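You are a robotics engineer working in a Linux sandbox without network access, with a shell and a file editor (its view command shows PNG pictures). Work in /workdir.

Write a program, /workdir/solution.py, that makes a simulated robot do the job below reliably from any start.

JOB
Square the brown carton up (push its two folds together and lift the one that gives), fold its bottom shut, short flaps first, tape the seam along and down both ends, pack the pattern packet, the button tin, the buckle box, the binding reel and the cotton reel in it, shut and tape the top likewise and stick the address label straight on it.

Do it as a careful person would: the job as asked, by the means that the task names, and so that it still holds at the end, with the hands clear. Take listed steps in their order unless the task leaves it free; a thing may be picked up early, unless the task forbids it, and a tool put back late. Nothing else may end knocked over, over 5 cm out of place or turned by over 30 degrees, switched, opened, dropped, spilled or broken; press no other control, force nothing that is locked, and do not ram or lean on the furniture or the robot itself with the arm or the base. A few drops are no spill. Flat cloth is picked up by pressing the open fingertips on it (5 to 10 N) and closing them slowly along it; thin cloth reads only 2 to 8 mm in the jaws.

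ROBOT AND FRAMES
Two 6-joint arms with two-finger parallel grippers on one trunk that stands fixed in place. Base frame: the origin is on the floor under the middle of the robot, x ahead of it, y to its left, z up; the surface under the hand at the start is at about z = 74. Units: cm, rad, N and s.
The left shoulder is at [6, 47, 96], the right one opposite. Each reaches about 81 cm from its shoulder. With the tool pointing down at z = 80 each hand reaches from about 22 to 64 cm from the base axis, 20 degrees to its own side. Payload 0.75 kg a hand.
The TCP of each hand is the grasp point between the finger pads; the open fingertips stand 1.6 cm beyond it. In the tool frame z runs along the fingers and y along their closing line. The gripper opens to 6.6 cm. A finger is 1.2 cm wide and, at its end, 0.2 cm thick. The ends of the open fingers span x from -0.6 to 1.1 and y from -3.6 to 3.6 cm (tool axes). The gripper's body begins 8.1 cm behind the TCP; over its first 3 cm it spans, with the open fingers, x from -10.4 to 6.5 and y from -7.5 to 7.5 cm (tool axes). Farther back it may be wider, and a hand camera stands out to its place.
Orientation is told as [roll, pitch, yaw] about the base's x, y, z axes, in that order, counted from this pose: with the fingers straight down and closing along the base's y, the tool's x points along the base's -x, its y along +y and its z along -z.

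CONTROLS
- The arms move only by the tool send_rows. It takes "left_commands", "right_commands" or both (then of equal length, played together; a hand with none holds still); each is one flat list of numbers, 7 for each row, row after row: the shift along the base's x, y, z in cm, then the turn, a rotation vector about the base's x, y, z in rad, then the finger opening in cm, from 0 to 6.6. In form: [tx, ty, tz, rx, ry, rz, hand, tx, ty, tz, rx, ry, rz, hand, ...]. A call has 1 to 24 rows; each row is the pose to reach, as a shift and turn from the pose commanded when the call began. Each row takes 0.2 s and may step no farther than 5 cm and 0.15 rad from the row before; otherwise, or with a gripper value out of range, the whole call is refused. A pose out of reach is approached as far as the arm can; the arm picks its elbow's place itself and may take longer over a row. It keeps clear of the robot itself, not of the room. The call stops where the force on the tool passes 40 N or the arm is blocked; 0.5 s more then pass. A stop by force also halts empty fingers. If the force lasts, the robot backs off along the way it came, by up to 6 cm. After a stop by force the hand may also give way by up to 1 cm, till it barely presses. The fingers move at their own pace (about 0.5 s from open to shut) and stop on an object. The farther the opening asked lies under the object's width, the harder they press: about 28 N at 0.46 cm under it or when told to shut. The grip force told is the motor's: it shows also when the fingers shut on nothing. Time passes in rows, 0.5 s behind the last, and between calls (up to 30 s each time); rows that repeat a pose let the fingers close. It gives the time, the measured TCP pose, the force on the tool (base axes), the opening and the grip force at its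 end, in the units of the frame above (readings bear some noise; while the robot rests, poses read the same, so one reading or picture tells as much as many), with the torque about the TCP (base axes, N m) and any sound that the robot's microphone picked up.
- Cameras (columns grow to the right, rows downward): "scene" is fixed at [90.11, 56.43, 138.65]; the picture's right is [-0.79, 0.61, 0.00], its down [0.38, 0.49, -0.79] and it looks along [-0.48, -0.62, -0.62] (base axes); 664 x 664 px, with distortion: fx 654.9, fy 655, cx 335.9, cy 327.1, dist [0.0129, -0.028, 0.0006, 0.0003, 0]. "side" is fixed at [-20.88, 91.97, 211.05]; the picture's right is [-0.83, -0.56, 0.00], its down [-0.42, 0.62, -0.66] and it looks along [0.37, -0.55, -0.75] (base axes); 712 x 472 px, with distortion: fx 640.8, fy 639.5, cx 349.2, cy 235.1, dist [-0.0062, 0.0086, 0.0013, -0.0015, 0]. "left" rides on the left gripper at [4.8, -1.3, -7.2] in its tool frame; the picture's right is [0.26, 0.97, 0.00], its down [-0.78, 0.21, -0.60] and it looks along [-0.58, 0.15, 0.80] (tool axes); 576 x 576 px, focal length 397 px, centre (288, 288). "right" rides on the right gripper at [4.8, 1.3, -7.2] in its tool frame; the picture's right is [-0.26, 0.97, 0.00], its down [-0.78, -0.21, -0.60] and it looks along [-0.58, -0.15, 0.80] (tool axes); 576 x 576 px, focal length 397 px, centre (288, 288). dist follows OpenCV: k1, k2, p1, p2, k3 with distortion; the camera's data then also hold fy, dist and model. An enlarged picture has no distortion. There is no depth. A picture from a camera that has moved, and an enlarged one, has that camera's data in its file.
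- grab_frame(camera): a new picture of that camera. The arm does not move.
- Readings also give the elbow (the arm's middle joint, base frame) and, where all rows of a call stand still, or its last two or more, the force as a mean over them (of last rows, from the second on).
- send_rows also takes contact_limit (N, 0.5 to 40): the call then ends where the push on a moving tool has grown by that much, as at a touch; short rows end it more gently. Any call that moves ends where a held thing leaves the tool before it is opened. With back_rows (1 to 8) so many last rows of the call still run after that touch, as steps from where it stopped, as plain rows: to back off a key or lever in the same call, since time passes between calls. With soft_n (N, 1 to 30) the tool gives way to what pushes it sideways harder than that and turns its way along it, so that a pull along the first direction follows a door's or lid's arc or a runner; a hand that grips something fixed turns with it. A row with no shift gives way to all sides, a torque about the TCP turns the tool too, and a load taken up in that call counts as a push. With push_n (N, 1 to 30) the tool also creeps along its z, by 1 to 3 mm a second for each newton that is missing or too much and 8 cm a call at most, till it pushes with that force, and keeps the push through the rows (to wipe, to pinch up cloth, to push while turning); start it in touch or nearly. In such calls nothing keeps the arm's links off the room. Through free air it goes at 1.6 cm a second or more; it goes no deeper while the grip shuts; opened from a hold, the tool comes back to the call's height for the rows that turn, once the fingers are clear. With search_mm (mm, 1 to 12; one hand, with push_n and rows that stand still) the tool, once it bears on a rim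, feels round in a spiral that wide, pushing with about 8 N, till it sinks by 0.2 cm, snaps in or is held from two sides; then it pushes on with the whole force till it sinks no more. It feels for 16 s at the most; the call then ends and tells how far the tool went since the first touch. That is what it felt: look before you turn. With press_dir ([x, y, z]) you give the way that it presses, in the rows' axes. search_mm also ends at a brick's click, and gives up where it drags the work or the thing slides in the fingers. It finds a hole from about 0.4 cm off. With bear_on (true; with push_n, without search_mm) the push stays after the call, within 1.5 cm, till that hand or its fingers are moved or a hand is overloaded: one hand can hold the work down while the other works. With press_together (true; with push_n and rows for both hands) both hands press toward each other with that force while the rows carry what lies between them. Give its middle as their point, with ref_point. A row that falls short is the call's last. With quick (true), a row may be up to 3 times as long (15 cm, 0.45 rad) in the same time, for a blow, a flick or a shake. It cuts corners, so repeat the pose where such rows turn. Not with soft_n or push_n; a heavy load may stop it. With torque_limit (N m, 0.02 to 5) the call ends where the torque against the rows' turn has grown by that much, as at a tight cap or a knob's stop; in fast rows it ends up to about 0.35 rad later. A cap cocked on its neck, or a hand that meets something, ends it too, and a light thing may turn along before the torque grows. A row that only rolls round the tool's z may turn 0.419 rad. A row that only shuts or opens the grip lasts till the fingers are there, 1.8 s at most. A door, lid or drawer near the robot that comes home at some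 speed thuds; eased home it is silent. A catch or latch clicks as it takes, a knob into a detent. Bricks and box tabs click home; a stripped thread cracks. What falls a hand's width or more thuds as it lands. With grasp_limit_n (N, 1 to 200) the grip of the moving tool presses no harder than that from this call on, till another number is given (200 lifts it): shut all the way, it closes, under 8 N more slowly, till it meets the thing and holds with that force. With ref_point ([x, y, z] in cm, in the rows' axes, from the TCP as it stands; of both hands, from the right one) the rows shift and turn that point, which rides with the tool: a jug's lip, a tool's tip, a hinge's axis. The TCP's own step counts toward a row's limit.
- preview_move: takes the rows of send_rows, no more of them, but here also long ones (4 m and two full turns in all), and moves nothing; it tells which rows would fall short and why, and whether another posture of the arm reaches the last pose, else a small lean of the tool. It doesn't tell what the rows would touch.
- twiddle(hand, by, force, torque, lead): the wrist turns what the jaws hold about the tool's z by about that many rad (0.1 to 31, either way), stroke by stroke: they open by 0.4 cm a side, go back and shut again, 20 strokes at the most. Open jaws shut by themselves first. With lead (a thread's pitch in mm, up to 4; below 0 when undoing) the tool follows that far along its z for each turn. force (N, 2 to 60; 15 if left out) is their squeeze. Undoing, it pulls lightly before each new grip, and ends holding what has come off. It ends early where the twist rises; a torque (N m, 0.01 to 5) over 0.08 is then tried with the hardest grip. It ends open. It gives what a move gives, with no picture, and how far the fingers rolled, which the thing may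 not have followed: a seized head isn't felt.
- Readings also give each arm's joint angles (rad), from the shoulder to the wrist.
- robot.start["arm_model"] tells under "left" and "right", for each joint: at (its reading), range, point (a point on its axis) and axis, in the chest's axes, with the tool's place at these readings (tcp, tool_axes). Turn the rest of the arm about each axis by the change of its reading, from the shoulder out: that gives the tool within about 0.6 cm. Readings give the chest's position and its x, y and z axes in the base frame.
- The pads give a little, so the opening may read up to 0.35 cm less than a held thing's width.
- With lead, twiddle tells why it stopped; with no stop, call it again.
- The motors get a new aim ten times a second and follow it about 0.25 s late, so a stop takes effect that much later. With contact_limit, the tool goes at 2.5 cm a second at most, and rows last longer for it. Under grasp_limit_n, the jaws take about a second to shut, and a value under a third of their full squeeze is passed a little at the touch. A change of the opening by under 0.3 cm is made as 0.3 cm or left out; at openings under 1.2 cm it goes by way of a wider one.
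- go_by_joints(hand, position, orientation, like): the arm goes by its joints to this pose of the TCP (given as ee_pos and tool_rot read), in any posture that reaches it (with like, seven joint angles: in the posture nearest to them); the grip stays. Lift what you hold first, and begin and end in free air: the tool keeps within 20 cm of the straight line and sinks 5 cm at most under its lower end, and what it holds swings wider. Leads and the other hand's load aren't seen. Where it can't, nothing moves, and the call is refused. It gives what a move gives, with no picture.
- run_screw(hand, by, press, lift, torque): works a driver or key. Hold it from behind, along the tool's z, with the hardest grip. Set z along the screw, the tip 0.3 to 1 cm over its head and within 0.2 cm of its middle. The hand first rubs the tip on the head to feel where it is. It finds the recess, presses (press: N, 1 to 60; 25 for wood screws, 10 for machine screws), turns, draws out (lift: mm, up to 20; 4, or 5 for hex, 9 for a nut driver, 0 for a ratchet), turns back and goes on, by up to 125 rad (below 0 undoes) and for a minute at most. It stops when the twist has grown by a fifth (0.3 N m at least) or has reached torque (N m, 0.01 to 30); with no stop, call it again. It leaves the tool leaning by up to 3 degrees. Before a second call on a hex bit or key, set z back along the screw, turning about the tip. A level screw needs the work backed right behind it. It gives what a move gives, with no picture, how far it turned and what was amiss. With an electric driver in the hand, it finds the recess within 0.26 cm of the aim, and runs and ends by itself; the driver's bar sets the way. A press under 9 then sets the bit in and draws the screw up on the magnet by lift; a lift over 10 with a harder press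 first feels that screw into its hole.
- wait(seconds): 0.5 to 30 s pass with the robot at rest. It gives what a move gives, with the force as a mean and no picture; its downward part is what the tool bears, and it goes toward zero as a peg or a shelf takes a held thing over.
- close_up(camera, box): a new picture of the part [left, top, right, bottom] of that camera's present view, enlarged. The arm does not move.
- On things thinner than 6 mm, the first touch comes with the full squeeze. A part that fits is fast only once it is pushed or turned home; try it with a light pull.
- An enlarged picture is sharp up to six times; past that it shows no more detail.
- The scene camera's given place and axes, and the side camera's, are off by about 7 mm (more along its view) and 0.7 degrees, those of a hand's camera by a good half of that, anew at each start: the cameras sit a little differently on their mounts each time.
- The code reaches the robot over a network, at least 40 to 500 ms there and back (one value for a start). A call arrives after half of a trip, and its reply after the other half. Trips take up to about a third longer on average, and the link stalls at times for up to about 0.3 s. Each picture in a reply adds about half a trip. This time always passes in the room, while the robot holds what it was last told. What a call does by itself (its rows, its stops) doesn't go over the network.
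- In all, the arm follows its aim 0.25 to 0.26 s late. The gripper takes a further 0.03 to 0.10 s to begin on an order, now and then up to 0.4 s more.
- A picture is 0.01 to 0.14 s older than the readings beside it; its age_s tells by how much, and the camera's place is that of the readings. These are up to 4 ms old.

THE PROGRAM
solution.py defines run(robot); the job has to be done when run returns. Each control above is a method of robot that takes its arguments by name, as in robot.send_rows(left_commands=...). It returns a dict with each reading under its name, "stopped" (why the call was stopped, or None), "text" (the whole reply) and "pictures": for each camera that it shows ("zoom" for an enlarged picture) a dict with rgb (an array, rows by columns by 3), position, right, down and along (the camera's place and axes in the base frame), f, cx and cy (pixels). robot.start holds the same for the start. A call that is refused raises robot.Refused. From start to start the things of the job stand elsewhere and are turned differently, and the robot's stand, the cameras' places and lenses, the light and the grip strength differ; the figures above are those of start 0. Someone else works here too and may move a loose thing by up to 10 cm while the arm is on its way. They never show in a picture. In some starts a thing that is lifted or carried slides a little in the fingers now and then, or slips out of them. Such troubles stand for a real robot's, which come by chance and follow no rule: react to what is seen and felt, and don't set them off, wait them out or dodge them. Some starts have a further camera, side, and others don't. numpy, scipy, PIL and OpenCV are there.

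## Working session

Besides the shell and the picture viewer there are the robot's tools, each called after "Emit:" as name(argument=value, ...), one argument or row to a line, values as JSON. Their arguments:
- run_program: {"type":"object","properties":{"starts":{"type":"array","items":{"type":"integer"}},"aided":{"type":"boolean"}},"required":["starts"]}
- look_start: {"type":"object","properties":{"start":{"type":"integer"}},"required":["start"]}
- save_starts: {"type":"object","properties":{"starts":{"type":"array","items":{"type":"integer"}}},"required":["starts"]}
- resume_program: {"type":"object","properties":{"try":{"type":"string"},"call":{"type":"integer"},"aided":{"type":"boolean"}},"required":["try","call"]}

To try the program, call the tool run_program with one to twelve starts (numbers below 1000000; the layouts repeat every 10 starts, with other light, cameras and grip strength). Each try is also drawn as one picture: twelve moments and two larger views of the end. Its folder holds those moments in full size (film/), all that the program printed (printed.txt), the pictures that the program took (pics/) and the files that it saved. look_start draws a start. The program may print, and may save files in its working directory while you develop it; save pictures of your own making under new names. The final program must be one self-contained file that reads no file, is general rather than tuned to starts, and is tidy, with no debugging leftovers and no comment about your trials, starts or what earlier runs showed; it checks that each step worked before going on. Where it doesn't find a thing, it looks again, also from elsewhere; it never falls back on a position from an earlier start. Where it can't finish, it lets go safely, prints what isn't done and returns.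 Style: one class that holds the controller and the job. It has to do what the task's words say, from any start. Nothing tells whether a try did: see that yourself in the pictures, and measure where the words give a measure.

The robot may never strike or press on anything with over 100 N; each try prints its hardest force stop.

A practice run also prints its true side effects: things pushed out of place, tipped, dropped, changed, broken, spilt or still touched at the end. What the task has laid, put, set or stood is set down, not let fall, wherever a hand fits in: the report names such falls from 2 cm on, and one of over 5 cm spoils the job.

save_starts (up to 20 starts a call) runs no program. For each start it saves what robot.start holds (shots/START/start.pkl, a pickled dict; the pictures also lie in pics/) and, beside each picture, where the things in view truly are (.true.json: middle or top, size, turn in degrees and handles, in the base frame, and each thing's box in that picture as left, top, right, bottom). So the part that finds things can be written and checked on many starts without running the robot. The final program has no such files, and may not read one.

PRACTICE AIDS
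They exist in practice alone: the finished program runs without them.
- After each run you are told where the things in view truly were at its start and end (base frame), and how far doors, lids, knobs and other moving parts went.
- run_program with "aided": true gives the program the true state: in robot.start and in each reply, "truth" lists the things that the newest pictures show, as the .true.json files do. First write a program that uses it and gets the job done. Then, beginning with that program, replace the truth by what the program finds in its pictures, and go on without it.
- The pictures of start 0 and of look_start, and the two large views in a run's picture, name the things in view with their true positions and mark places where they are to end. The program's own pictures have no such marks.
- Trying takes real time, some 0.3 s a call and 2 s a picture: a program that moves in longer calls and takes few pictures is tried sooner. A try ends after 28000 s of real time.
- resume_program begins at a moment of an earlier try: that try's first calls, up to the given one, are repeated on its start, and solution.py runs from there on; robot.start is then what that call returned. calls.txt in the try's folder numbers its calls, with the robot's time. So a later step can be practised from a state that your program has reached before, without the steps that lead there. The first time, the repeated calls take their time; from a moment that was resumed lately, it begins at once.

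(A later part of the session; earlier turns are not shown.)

View /workdir/v/scenes_a.png

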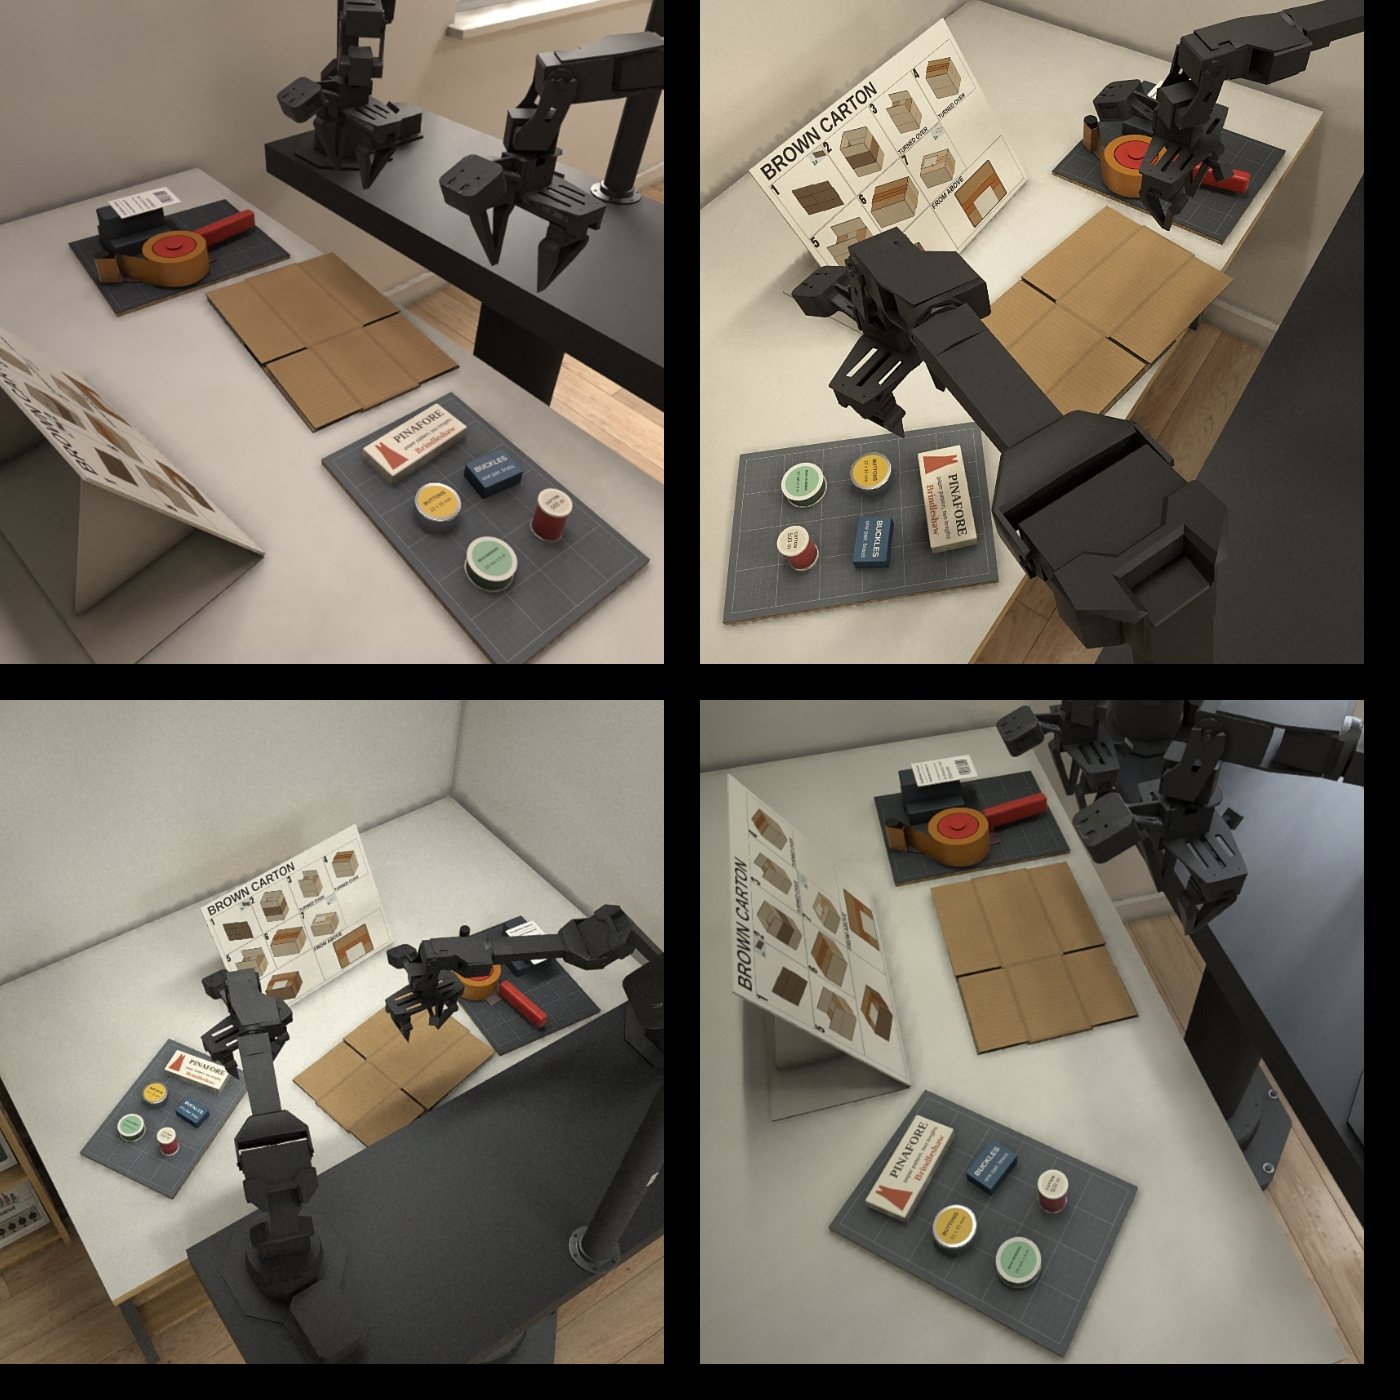

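View /workdir/v/scenes_b.png

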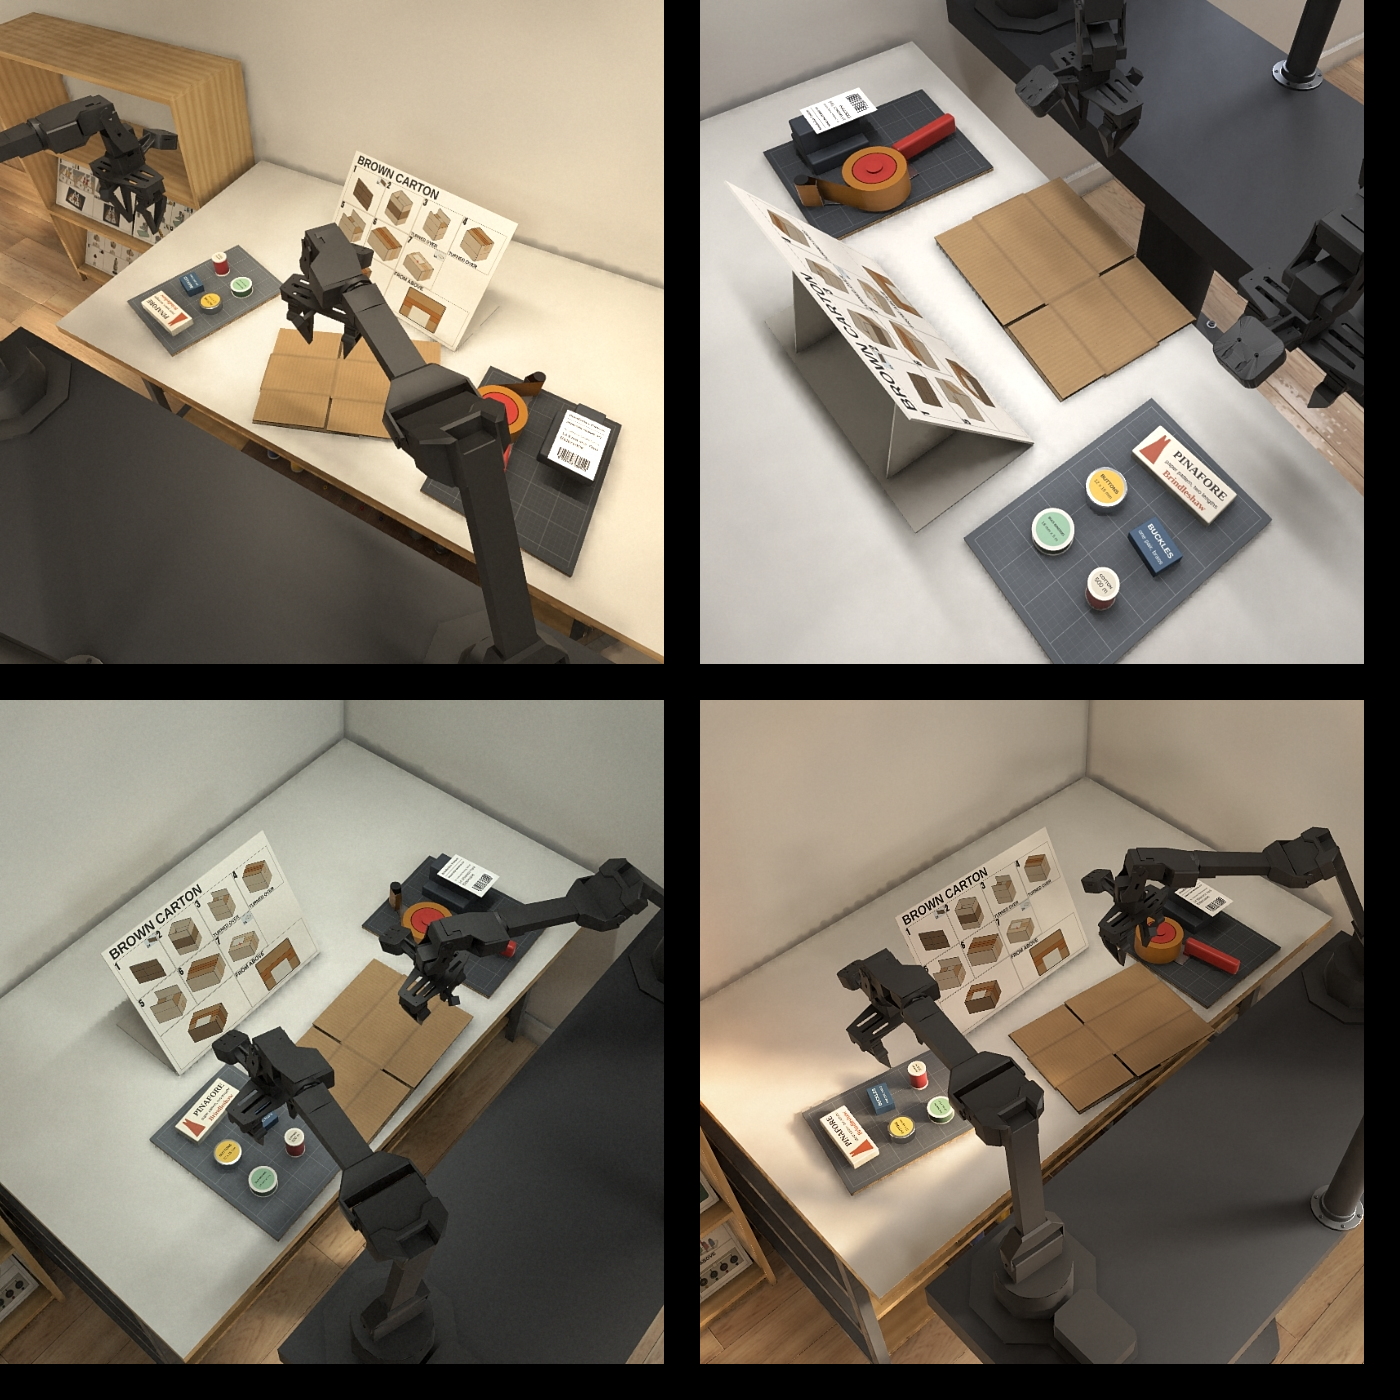

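```bash
cd /workdir; cat > solution.py <<'EOF'
import numpy as np
from scipy.spatial.transform import Rotation as Rot
R0=np.diag([-1.,1,-1])
def toolR(rpy): return Rot.from_euler('xyz',rpy).as_matrix()@R0
def run(robot):
    s=robot.start
    print([t['name'] for t in s.get('truth',[])])
    r=robot.close_up(camera='scene',box=[50,160,310,340])
    r=robot.close_up(camera='scene',box=[80,220,220,310])
    rows=[]
    for i in range(1,11):
        a=i/10
        rows+=[2*a,-30*a,0,0,0,0,6.6]
    lrows=[]
    for i in range(1,11):
        a=i/10
        lrows+=[8*a,-15*a,3*a,0,-0.5*a,0,6.6]
    r=robot.send_rows(right_commands=rows,left_commands=lrows)
    print(r['text'])
    print(r.keys(), r['pictures'].keys())
    r=robot.grab_frame(camera='left')
    print(r['text'])
    r=robot.grab_frame(camera='right')
    r=robot.close_up(camera='right',box=[100,0,476,376])
    r=robot.close_up(camera='left',box=[100,0,476,376])
    r=robot.wait(seconds=0.5)
    print(r['text'])
    import inspect
    print([m for m in dir(robot) if not m.startswith('_')])
EOF
```

```text
(no output)
```

Emit:
run_program(
  starts=[0],
  aided=true,
)

```text
start 0: the program ran to its end; ended at 5 s after 8 calls; force stops 0; side effects: none; picture: runs/002_start0/film.png
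truly, at the start (base frame, cm): brown carton middle [40.7, -2.8, 74.2], turned -97.0 degrees; pattern packet middle [46.2, 17.1, 75.9], turned -180.0 degrees; brown carton inside top [36.2, -2.3, 81.8], turned -97.0 degrees; button tin middle [51.3, 26.0, 76.1], turned 176.0 degrees; buckle box middle [42.3, 26.6, 76.0], turned 168.0 degrees; binding reel middle [51.9, 34.6, 76.0], turned 176.0 degrees; cotton reel middle [42.9, 35.2, 77.4], turned 176.0 degrees; address label middle [48.9, -53.2, 82.4], turned -94.0 degrees; brown carton back bottom flap middle [30.1, -16.7, 75.1], turned to 0.0 degrees (shut 90.0, open 0.0); brown carton back wall middle [39.0, -17.7, 75.1], turned to 178.0 degrees (shut 90.0, open 0.0); brown carton front bottom flap middle [31.8, -1.8, 74.2], turned to 0.0 degrees (shut 90.0, open 0.0); brown carton left bottom flap middle [32.6, 1.6, 74.8], turned to 0.0 degrees (shut 90.0, open 0.0); brown carton left wall middle [41.1, 0.6, 74.8], turned to 2.0 degrees (shut 90.0, open 0.0); goods board middle [46.9, 27.9, 74.4], turned 176.0 degrees; brown carton back top flap middle [47.8, -18.7, 75.1], turned to 0.0 degrees (shut 90.0, open 0.0); brown carton front top flap middle [49.5, -3.9, 74.2], turned to 0.0 degrees (shut 90.0, open 0.0)
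truly, at the end (base frame, cm): brown carton middle [40.7, -2.8, 74.2], turned -97.0 degrees; pattern packet middle [46.2, 17.1, 75.9], turned -180.0 degrees; brown carton inside top [36.2, -2.3, 81.8], turned -97.0 degrees; button tin middle [51.3, 26.0, 76.1], turned 176.0 degrees; buckle box middle [42.3, 26.6, 76.0], turned 168.0 degrees; binding reel middle [51.9, 34.6, 76.0], turned 176.0 degrees; cotton reel middle [42.9, 35.2, 77.4], turned 176.0 degrees; address label middle [48.9, -53.2, 82.4], turned -94.0 degrees; red tape gun middle [47.1, -40.0, 77.8], turned 6.0 degrees; packing tool board middle [47.0, -46.2, 74.4], turned -94.0 degrees; brown carton left wall middle [41.1, 0.6, 74.8], turned to 2.0 degrees (shut 90.0, open 0.0); brown carton left top flap middle [49.5, -0.3, 74.8], turned to 0.0 degrees (shut 90.0, open 0.0); label feeder middle [51.5, -53.4, 78.6], turned -94.0 degrees; brown carton left bottom flap middle [32.6, 1.6, 74.8], turned to 0.0 degrees (shut 90.0, open 0.0); brown carton front top flap middle [49.5, -3.9, 74.2], turned to 0.0 degrees (shut 90.0, open 0.0); brown carton front bottom flap middle [31.8, -1.8, 74.2], turned to 0.0 degrees (shut 90.0, open 0.0)
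truly, parts that move: brown carton back bottom flap turns from 90 (shut) to 0 (open) degrees: 0 at the start, 0 to 0 on the way, 0 at the end; brown carton back wall turns from 90 (shut) to 0 (open) degrees: 178 at the start, 178 to 178 on the way, 178 at the end; brown carton front bottom flap turns from 90 (shut) to 0 (open) degrees: 0 at the start, 0 to 0 on the way, 0 at the end; brown carton left bottom flap turns from 90 (shut) to 0 (open) degrees: 0 at the start, 0 to 0 on the way, 0 at the end; brown carton left wall turns from 90 (shut) to 0 (open) degrees: 2 at the start, 2 to 2 on the way, 2 at the end; brown carton back top flap turns from 90 (shut) to 0 (open) degrees: 0 at the start, 0 to 0 on the way, 0 at the end; brown carton front top flap turns from 90 (shut) to 0 (open) degrees: 0 at the start, 0 to 0 on the way, 0 at the end; brown carton left top flap turns from 90 (shut) to 0 (open) degrees: 0 at the start, 0 to 0 on the way, 0 at the end
carton', 'pattern packet', 'brown carton inside', 'button tin', 'buckle box', 'binding reel', 'cotton reel', 'address label', 'brown carton back bottom flap', 'brown carton back wall', 'brown carton front bottom flap', 'brown carton left bottom flap', 'brown carton left wall', 'goods board', 'brown carton back top flap', 'brown carton front top flap']
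time: 3.0
left_ee_pos: [44.34, 5.93, 102.65]
left_tool_rot: [0.023, -0.475, -0.01]
left_wrist_force: [-7.3, 10.9, -2.9]
left_ft_torque: [-0.08, 0.03, -0.12]
left_finger_gap: 6.59
left_finger_force: 0.0
left_joint angles: [0.956, 0.55, 0.0, 0.956, -0.401, 1.379, 0.977]
left_elbow: [17.92, 30.09, 118.49]
right_ee_pos: [35.31, -41.39, 100.01]
right_tool_rot: [-0.002, 0.017, 0.002]
right_wrist_force: [6.4, 0.8, 1.8]
right_ft_torque: [0.0, -0.02, -0.07]
right_finger_gap: 6.59
right_finger_force: 0.1
right_joint angles: [0.188, -0.166, 0.0, 1.958, 0.002, 1.367, 0.185]
right_elbow: [6.89, -46.82, 126.6]
left joints allow a turn about the tool's z of: [4.014, -1.92]
right joints allow a turn about the tool's z of: [2.793, -3.142]
chest position: [-0.01, -0.01, 95.99]
chest axes: [[1.0, 0.0, 0.0], [0.0, 1.0, 0.0], [0.0, 0.0, 1.0]]
dict_keys(['stopped', 'text', 'time', 'left_ee_pos', 'left_tool_rot', 'left_wrist_force', 'left_ft_torque', 'left_finger_gap', 'left_finger_force', 'left_joint angles', 'left_elbow', 'right_ee_pos', 'right_tool_rot', 'right_wrist_force', 'right_ft_torque', 'right_finger_gap', 'right_finger_force', 'right_joint angles', 'right_elbow', "left joints allow a turn about the tool's z of", "right joints allow a turn about the tool's z of", 'chest position', 'chest axes', 'truth', 'pictures']) dict_keys([])
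taken
time: 4.8
left_ee_pos: [44.39, 5.91, 102.68]
left_tool_rot: [0.024, -0.476, -0.009]
left_wrist_force: [-6.4, 11.0, -3.2]
left_mean force: [-7.01, 10.89, -3.99]
left_ft_torque: [-0.08, 0.03, -0.11]
left_finger_gap: 6.59
left_finger_force: 0.1
left_joint angles: [0.956, 0.552, 0.0, 0.951, -0.405, 1.382, 0.977]
left_elbow: [17.97, 30.01, 118.41]
right_ee_pos: [35.29, -41.41, 99.99]
right_tool_rot: [-0.002, 0.017, 0.003]
right_wrist_force: [4.9, 2.0, 0.3]
right_mean force: [5.3, 2.03, 0.58]
right_ft_torque: [0.0, -0.1, -0.07]
right_finger_gap: 6.59
right_finger_force: 0.1
right_joint angles: [0.187, -0.166, 0.0, 1.96, 0.002, 1.367, 0.183]
right_elbow: [6.89, -46.82, 126.6]
chest position: [-0.01, -0.01, 95.99]
chest axes: [[1.0, 0.0, 0.0], [0.0, 1.0, 0.0], [0.0, 0.0, 1.0]]
['Refused', 'start']
```

```bash
cd /workdir; ls -R runs | head -50; cat runs/002_start0/calls.txt; python3 -c "
from PIL import Image
import glob
for f in sorted(glob.glob('runs/002_start0/pics/*.png')): print(f, Image.open(f).size)
"
```

```text
runs:
002_start0

runs/002_start0:
calls.txt
film
film.png
pics
printed.txt
solution.py

runs/002_start0/film:
00_0s.png
01_0s.png
02_0s.png
03_0s.png
04_0s.png
05_0s.png
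06_5s.png
07_5s.png
08_5s.png
09_5s.png
10_5s.png
11_5s.png

runs/002_start0/pics:
000_left.json
000_left.png
000_right.json
000_right.png
000_scene.json
000_scene.png
000_side.json
000_side.png
001_zoom.json
001_zoom.png
002_zoom.json
002_zoom.png
004_left.json
004_left.png
005_right.json
005_right.png
006_zoom.json
006_zoom.png
007_zoom.json
007_zoom.png
1 0.1 s close_up
2 0.3 s close_up
3 3.0 s send_rows
4 3.1 s grab_frame
5 3.3 s grab_frame
6 3.4 s close_up
7 3.6 s close_up
8 4.8 s wait
runs/002_start0/pics/000_left.png (576, 576)
runs/002_start0/pics/000_right.png (576, 576)
runs/002_start0/pics/000_scene.png (664, 664)
runs/002_start0/pics/000_side.png (712, 472)
runs/002_start0/pics/001_zoom.png (664, 664)
runs/002_start0/pics/002_zoom.png (664, 664)
runs/002_start0/pics/004_left.png (576, 576)
runs/002_start0/pics/005_right.png (576, 576)
runs/002_start0/pics/006_zoom.png (576, 576)
runs/002_start0/pics/007_zoom.png (576, 576)
```

```bash
cd /workdir; cat > mont.py <<'EOF'
import sys
from PIL import Image, ImageDraw
# usage: mont.py out cols size files...
out,cols,size=sys.argv[1],int(sys.argv[2]),int(sys.argv[3]); fs=sys.argv[4:]
rows=(len(fs)+cols-1)//cols
im=Image.new('RGB',(cols*size,rows*size))
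for k,f in enumerate(fs):
    a=Image.open(f).convert('RGB'); s=size/max(a.size); a=a.resize((int(a.size[0]*s),int(a.size[1]*s)),Image.LANCZOS)
    ImageDraw.Draw(a).text((3,3),f.split('/')[-1][:-4],fill=(255,255,0))
    im.paste(a,((k%cols)*size,(k//cols)*size))
im.save(out)
EOF
P=runs/002_start0/pics; python3 mont.py v/m.png 2 664 $P/001_zoom.png $P/004_left.png $P/005_right.png $P/006_zoom.png
```

```text
(no output)
```

View /workdir/v/m.png

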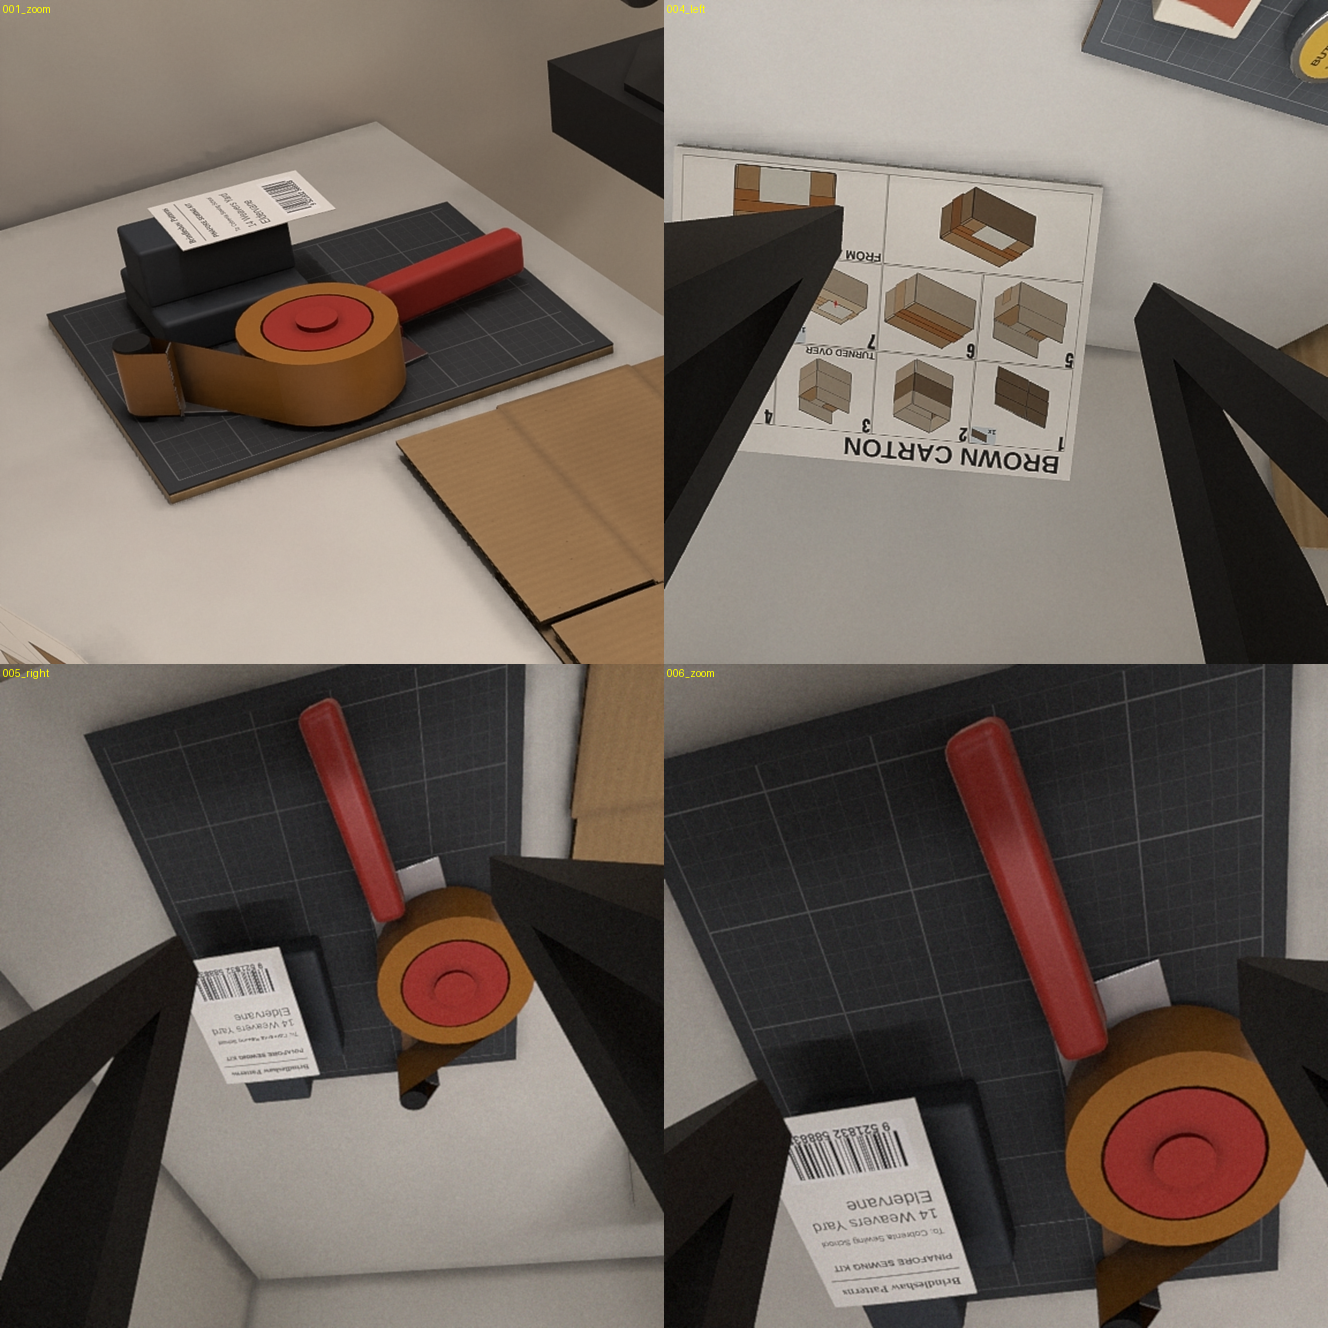

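```bash
cd /workdir; cat > base.py <<'EOF'
import numpy as np, json, pickle
import cv2
from scipy.spatial.transform import Rotation as Rot
R0=np.diag([-1.,1,-1])
def toolR(rpy): return Rot.from_euler('xyz',rpy).as_matrix()@R0
def rpy_of(R): return Rot.from_matrix(R@R0).as_euler('xyz')
def rv(v): return Rot.from_rotvec(v).as_matrix()
def logR(R): return Rot.from_matrix(R).as_rotvec()
def A(*x): return np.array(x,float)
def unit(v): v=np.asarray(v,float); return v/np.linalg.norm(v)
def frame(z,y):
    z=unit(z); y=np.asarray(y,float); y=unit(y-z*(y@z)); return np.column_stack([np.cross(y,z),y,z])
np.set_printoptions(precision=2,suppress=True,linewidth=200)
class Dev:
    def __init__(s,robot):
        s.r=robot; s.last=robot.start
        s.cmd={h:(np.array(s.last[h+'_ee_pos']),toolR(s.last[h+'_tool_rot'])) for h in ('left','right')}
        s.grip={h:min(6.6,s.last[h+'_finger_gap']+0.01) for h in ('left','right')}
    def pose(s,h): return np.array(s.last[h+'_ee_pos']),toolR(s.last[h+'_tool_rot'])
    def show(s,h,tag=''):
        l=s.last; p,R=s.pose(h)
        print(tag,h,'t',l['time'],'p',p,'err',p-s.cmd[h][0],'rerr',logR(R@s.cmd[h][1].T),'F',l[h+'_wrist_force'],'gap',l[h+'_finger_gap'],l[h+'_finger_force'],'stop',l['stopped'])
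    def go(s,goals,step=4.0,rstep=0.13,**kw):
        # goals: {hand:(p,R,grip)}
        n=1
        G={}
        for h,(p,R,g) in goals.items():
            p0,Rc=s.cmd[h]
            p=p0 if p is None else np.asarray(p,float); R=Rc if R is None else R; g=s.grip[h] if g is None else g
            G[h]=(p,R,g)
            n=max(n,int(np.ceil(np.linalg.norm(p-p0)/step)),int(np.ceil(np.linalg.norm(logR(R@Rc.T))/rstep)))
        paths={}
        for h,(p,R,g) in G.items():
            p0,Rc=s.cmd[h]; w=logR(R@Rc.T)
            paths[h]=[(p0+(p-p0)*i/n,rv(w*i/n)@Rc,g) for i in range(1,n+1)]
        return s.play(paths,**kw)
    def play(s,paths,**kw):
        n=len(next(iter(paths.values())))
        for a in range(0,n,24):
            args={}
            for h,P in paths.items():
                p0,Rc=s.cmd[h]; rows=[]
                for p,R,g in P[a:a+24]: rows+=list(p-p0)+list(logR(R@Rc.T))+[g]
                args[h+'_commands']=[float(x) for x in rows]
            s.last=s.r.send_rows(**args,**kw)
            for h,P in paths.items():
                p,R,g=P[a:a+24][-1]; s.cmd[h]=(p,R); s.grip[h]=g
            if s.last['stopped']:
                print('STOP',s.last['stopped'])
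                for h in paths: s.cmd[h]=s.pose(h)
                break
        return s.last
    def mv(s,h,p=None,R=None,g=None,**kw): return s.go({h:(p,R,g)},**kw)
    def pic(s,c):
        r=s.r.grab_frame(camera=c); s.truth={t['name']:t for t in r.get('truth',[])}; return r['pictures'][c]
    def zoom(s,c,box): return s.r.close_up(camera=c,box=[int(b) for b in box])['pictures']['zoom']
def proj(pic,P):
    P=np.asarray(P,float)-pic['position']
    x,y,z=P@pic['right'],P@pic['down'],P@pic['along']
    return np.stack([pic['cx']+pic['f']*x/z,pic['cy']+pic['f']*y/z],-1)
EOF
cat > exp.py <<'EOF'
def run(robot):
    d=Dev(robot)
    T={t['name']:t for t in robot.start['truth']}
    d.go({'left':(A(35,35,105),None,None),'right':(A(33,-35,100),None,None)})
    d.zoom('scene',[330,140,530,340])
    d.zoom('scene',[335,165,435,265])
    d.zoom('scene',[405,190,525,310])
    d.zoom('scene',[370,240,480,350])
    d.pic('right')
    for n in ('red tape gun','label feeder','address label','packing tool board'): print(d.truth.get(n))
    g=np.array(d.truth['red tape gun']['centre'])
    d.mv('right',g+A(0,0,12),toolR([0,0.45,0])); d.show('right')
    d.pic('right')
    d.mv('right',g+A(10,0,10),toolR([0,0.6,0])); d.show('right')
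    d.pic('right')
    d.mv('right',g+A(-8,0,10),toolR([0,0.6,0])); d.show('right')
    d.pic('right')
    d.mv('right',A(30,-45,105),toolR([0,0,0])); d.show('right')
    d.mv('left',A(45,5,100),toolR([0,0,-1.2])); d.show('left')
    d.mv('left',g+A(2,17,8),toolR([0,0,-1.57])@rv([0,0.4,0])); d.show('left')
    d.pic('left')
    print(d.last['text'])
    d.mv('left',g+A(2,17,8),toolR([0,-0.4,-1.57])); d.show('left')
    d.pic('left')
EOF
cat base.py exp.py > solution.py
```

```text
(no output)
```

Emit:
run_program(
  starts=[4],
  aided=true,
)

```text
start 4: the program ran to its end; ended at 19 s after 18 calls; force stops 0; side effects: none; picture: runs/003_start4/film.png
truly, at the start (base frame, cm): brown carton middle [42.8, 3.5, 74.2], turned -68.0 degrees; pattern packet middle [40.3, 42.8, 75.9], turned 75.0 degrees; brown carton inside top [38.7, 1.8, 81.8], turned -68.0 degrees; button tin middle [47.6, 35.6, 76.1], turned 71.0 degrees; buckle box middle [50.5, 44.1, 76.0], turned 63.0 degrees; binding reel middle [55.7, 32.8, 76.0], turned 71.0 degrees; cotton reel middle [58.6, 41.3, 77.4], turned 71.0 degrees; address label middle [48.9, -46.9, 82.4], turned -93.0 degrees; brown carton front bottom flap middle [34.6, 0.2, 74.2], turned to 0.0 degrees (shut 90.0, open 0.0); brown carton left bottom flap middle [33.6, 3.6, 74.8], turned to 0.0 degrees (shut 90.0, open 0.0); brown carton back bottom flap middle [40.1, -13.7, 75.1], turned to 0.0 degrees (shut 90.0, open 0.0); brown carton left wall middle [41.5, 6.7, 74.8], turned to 2.0 degrees (shut 90.0, open 0.0); brown carton back wall middle [48.4, -10.5, 75.1], turned to 178.0 degrees (shut 90.0, open 0.0); brown carton left top flap middle [49.4, 9.9, 74.8], turned to 0.0 degrees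 (shut 90.0, open 0.0); brown carton front top flap middle [51.1, 6.7, 74.2], turned to 0.0 degrees (shut 90.0, open 0.0); brown carton back top flap middle [56.6, -7.2, 75.1], turned to 0.0 degrees (shut 90.0, open 0.0)
truly, at the end (base frame, cm): pattern packet middle [40.3, 42.8, 75.9], turned 75.0 degrees; brown carton inside top [38.7, 1.8, 81.8], turned -68.0 degrees; button tin middle [47.6, 35.6, 76.1], turned 71.0 degrees; buckle box middle [50.5, 44.1, 76.0], turned 63.0 degrees; binding reel middle [55.7, 32.8, 76.0], turned 71.0 degrees; cotton reel middle [58.6, 41.3, 77.4], turned 71.0 degrees; address label middle [48.9, -46.9, 82.4], turned -93.0 degrees; brown carton left wall middle [41.5, 6.7, 74.8], turned to 2.0 degrees (shut 90.0, open 0.0); brown carton left top flap middle [49.4, 9.9, 74.8], turned to 0.0 degrees (shut 90.0, open 0.0); brown carton front top flap middle [51.1, 6.7, 74.2], turned to 0.0 degrees (shut 90.0, open 0.0); brown carton left bottom flap middle [33.6, 3.6, 74.8], turned to 0.0 degrees (shut 90.0, open 0.0); brown carton front bottom flap middle [34.6, 0.2, 74.2], turned to 0.0 degrees (shut 90.0, open 0.0); brown carton back wall middle [48.4, -10.5, 75.1], turned to 178.0 degrees (shut 90.0, open 0.0); brown carton back top flap middle [56.6, -7.2, 75.1], turned to 0.0 degrees (shut 90.0, open 0.0); brown carton back bottom flap middle [40.1, -13.7, 75.1], turned to 0.0 degrees (shut 90.0, open 0.0); brown carton right bottom flap middle [41.7, -16.9, 74.4], turned to -0.0 degrees (shut 90.0, open 0.0)
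truly, parts that move: brown carton front bottom flap turns from 90 (shut) to 0 (open) degrees: 0 at the start, 0 to 0 on the way, 0 at the end; brown carton left bottom flap turns from 90 (shut) to 0 (open) degrees: 0 at the start, 0 to 0 on the way, 0 at the end; brown carton back bottom flap turns from 90 (shut) to 0 (open) degrees: 0 at the start, 0 to 0 on the way, 0 at the end; brown carton left wall turns from 90 (shut) to 0 (open) degrees: 2 at the start, 2 to 2 on the way, 2 at the end; brown carton back wall turns from 90 (shut) to 0 (open) degrees: 178 at the start, 178 to 178 on the way, 178 at the end; brown carton left top flap turns from 90 (shut) to 0 (open) degrees: 0 at the start, 0 to 0 on the way, 0 at the end; brown carton front top flap turns from 90 (shut) to 0 (open) degrees: 0 at the start, 0 to 0 on the way, 0 at the end; brown carton back top flap turns from 90 (shut) to 0 (open) degrees: 0 at the start, 0 to 0 on the way, 0 at the end
{'name': 'red tape gun', 'centre': [46.7, -33.8, 77.8], 'size': [30.7, 12.5, 5.8], 'yaw': 7.0, 'tilt': 0, 'foot_top_z': [74.9, 80.7], 'handles': [[37.6, -36.8, 77.8]]}
{'name': 'label feeder', 'centre': [51.5, -47.0, 78.6], 'size': [10.0, 11.8, 7.5], 'yaw': -93.0, 'tilt': 0, 'foot_top_z': [74.9, 82.4]}
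{'name': 'address label', 'centre': [48.9, -46.9, 82.4], 'size': [7.6, 11.4, 0.0], 'yaw': -93.0, 'tilt': 0, 'foot_top_z': [82.3, 82.5]}
{'name': 'packing tool board', 'centre': [46.7, -40.0, 74.4], 'size': [27.0, 33.0, 0.9], 'yaw': -93.0, 'tilt': 0, 'foot_top_z': [74.0, 74.9]}
 right t 6.0 p [ 46.44 -33.52  90.26] err [-0.26  0.28  0.46] rerr [ 0.01  0.   -0.01] F [-11.0, -2.5, 0.2] gap 6.61 0.1 stop None
 right t 7.8 p [ 54.38 -33.3   87.95] err [-2.32  0.5   0.15] rerr [ 0.03 -0.09 -0.01] F [-25.5, -3.8, -7.8] gap 6.61 0.1 stop None
 right t 10.0 p [ 36.13 -33.72  88.85] err [-2.57  0.08  1.05] rerr [ 0.01 -0.05 -0.01] F [7.6, 1.8, -2.0] gap 6.61 0.1 stop None
 right t 12.2 p [ 27.39 -44.5  106.29] err [-2.61  0.5   1.29] rerr [ 0.02 -0.04  0.  ] F [2.5, 1.6, 2.9] gap 6.61 0.1 stop None
 left t 15.0 p [44.64  7.11 99.94] err [-0.36  2.11 -0.06] rerr [-0.01  0.01  0.09] F [2.0, -1.2, 0.8] gap 6.61 0.1 stop None
 left t 15.9 p [44.68  7.08 99.85] err [-4.02 23.88 14.05] rerr [-0.4  -0.08  0.45] F [3.1, -1.2, 1.8] gap 6.61 0.1 stop None
time: 15.9
left_ee_pos: [44.68, 7.08, 99.85]
left_tool_rot: [-0.011, -0.001, -1.114]
left_wrist_force: [3.1, -1.2, 1.8]
left_ft_torque: [0.02, 0.16, 0.12]
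left_finger_gap: 6.61
left_finger_force: 0.1
left_joint angles: [0.798, 0.915, 0.0, 0.309, 0.01, 1.922, -0.314]
left_elbow: [25.09, 27.41, 109.6]
left hand out of reach, approached as far as the arm can: row 1 (row 1: the arm is stretched; short by 3.9 cm and 0.07 rad)
right_ee_pos: [27.31, -44.56, 106.27]
right_tool_rot: [0.021, -0.042, 0.0]
right_wrist_force: [4.1, 2.2, 0.4]
right_ft_torque: [0.04, -0.05, -0.06]
right_finger_gap: 6.61
right_finger_force: 0.0
right_joint angles: [0.099, -0.51, 0.0, 2.042, 0.017, 1.566, 0.098]
right_elbow: [-3.42, -47.91, 125.1]
left joints allow a turn about the tool's z of: [2.618, -3.316]
chest position: [-0.0, 0.0, 96.0]
chest axes: [[1.0, 0.0, 0.0], [0.0, 1.0, 0.0], [0.0, 0.0, 1.0]]
 left t 18.4 p [44.36  6.9  98.8 ] err [-4.34 23.7  13.  ] rerr [-0.37  0.27  0.37] F [9.6, -7.4, 0.0] gap 6.61 0.1 stop None
```

```bash
cd /workdir; P=runs/003_start4/pics; ls $P | grep png; python3 mont.py v/m.png 2 664 $P/002_zoom.png $P/003_zoom.png $P/004_zoom.png $P/005_zoom.png; python3 mont.py v/m2.png 2 600 $P/00[6-9]_right.png $P/01*_right.png
```

```text
000_left.png
000_right.png
000_scene.png
000_side.png
002_zoom.png
003_zoom.png
004_zoom.png
005_zoom.png
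006_right.png
009_right.png
011_right.png
013_right.png
018_left.png
021_left.png
```

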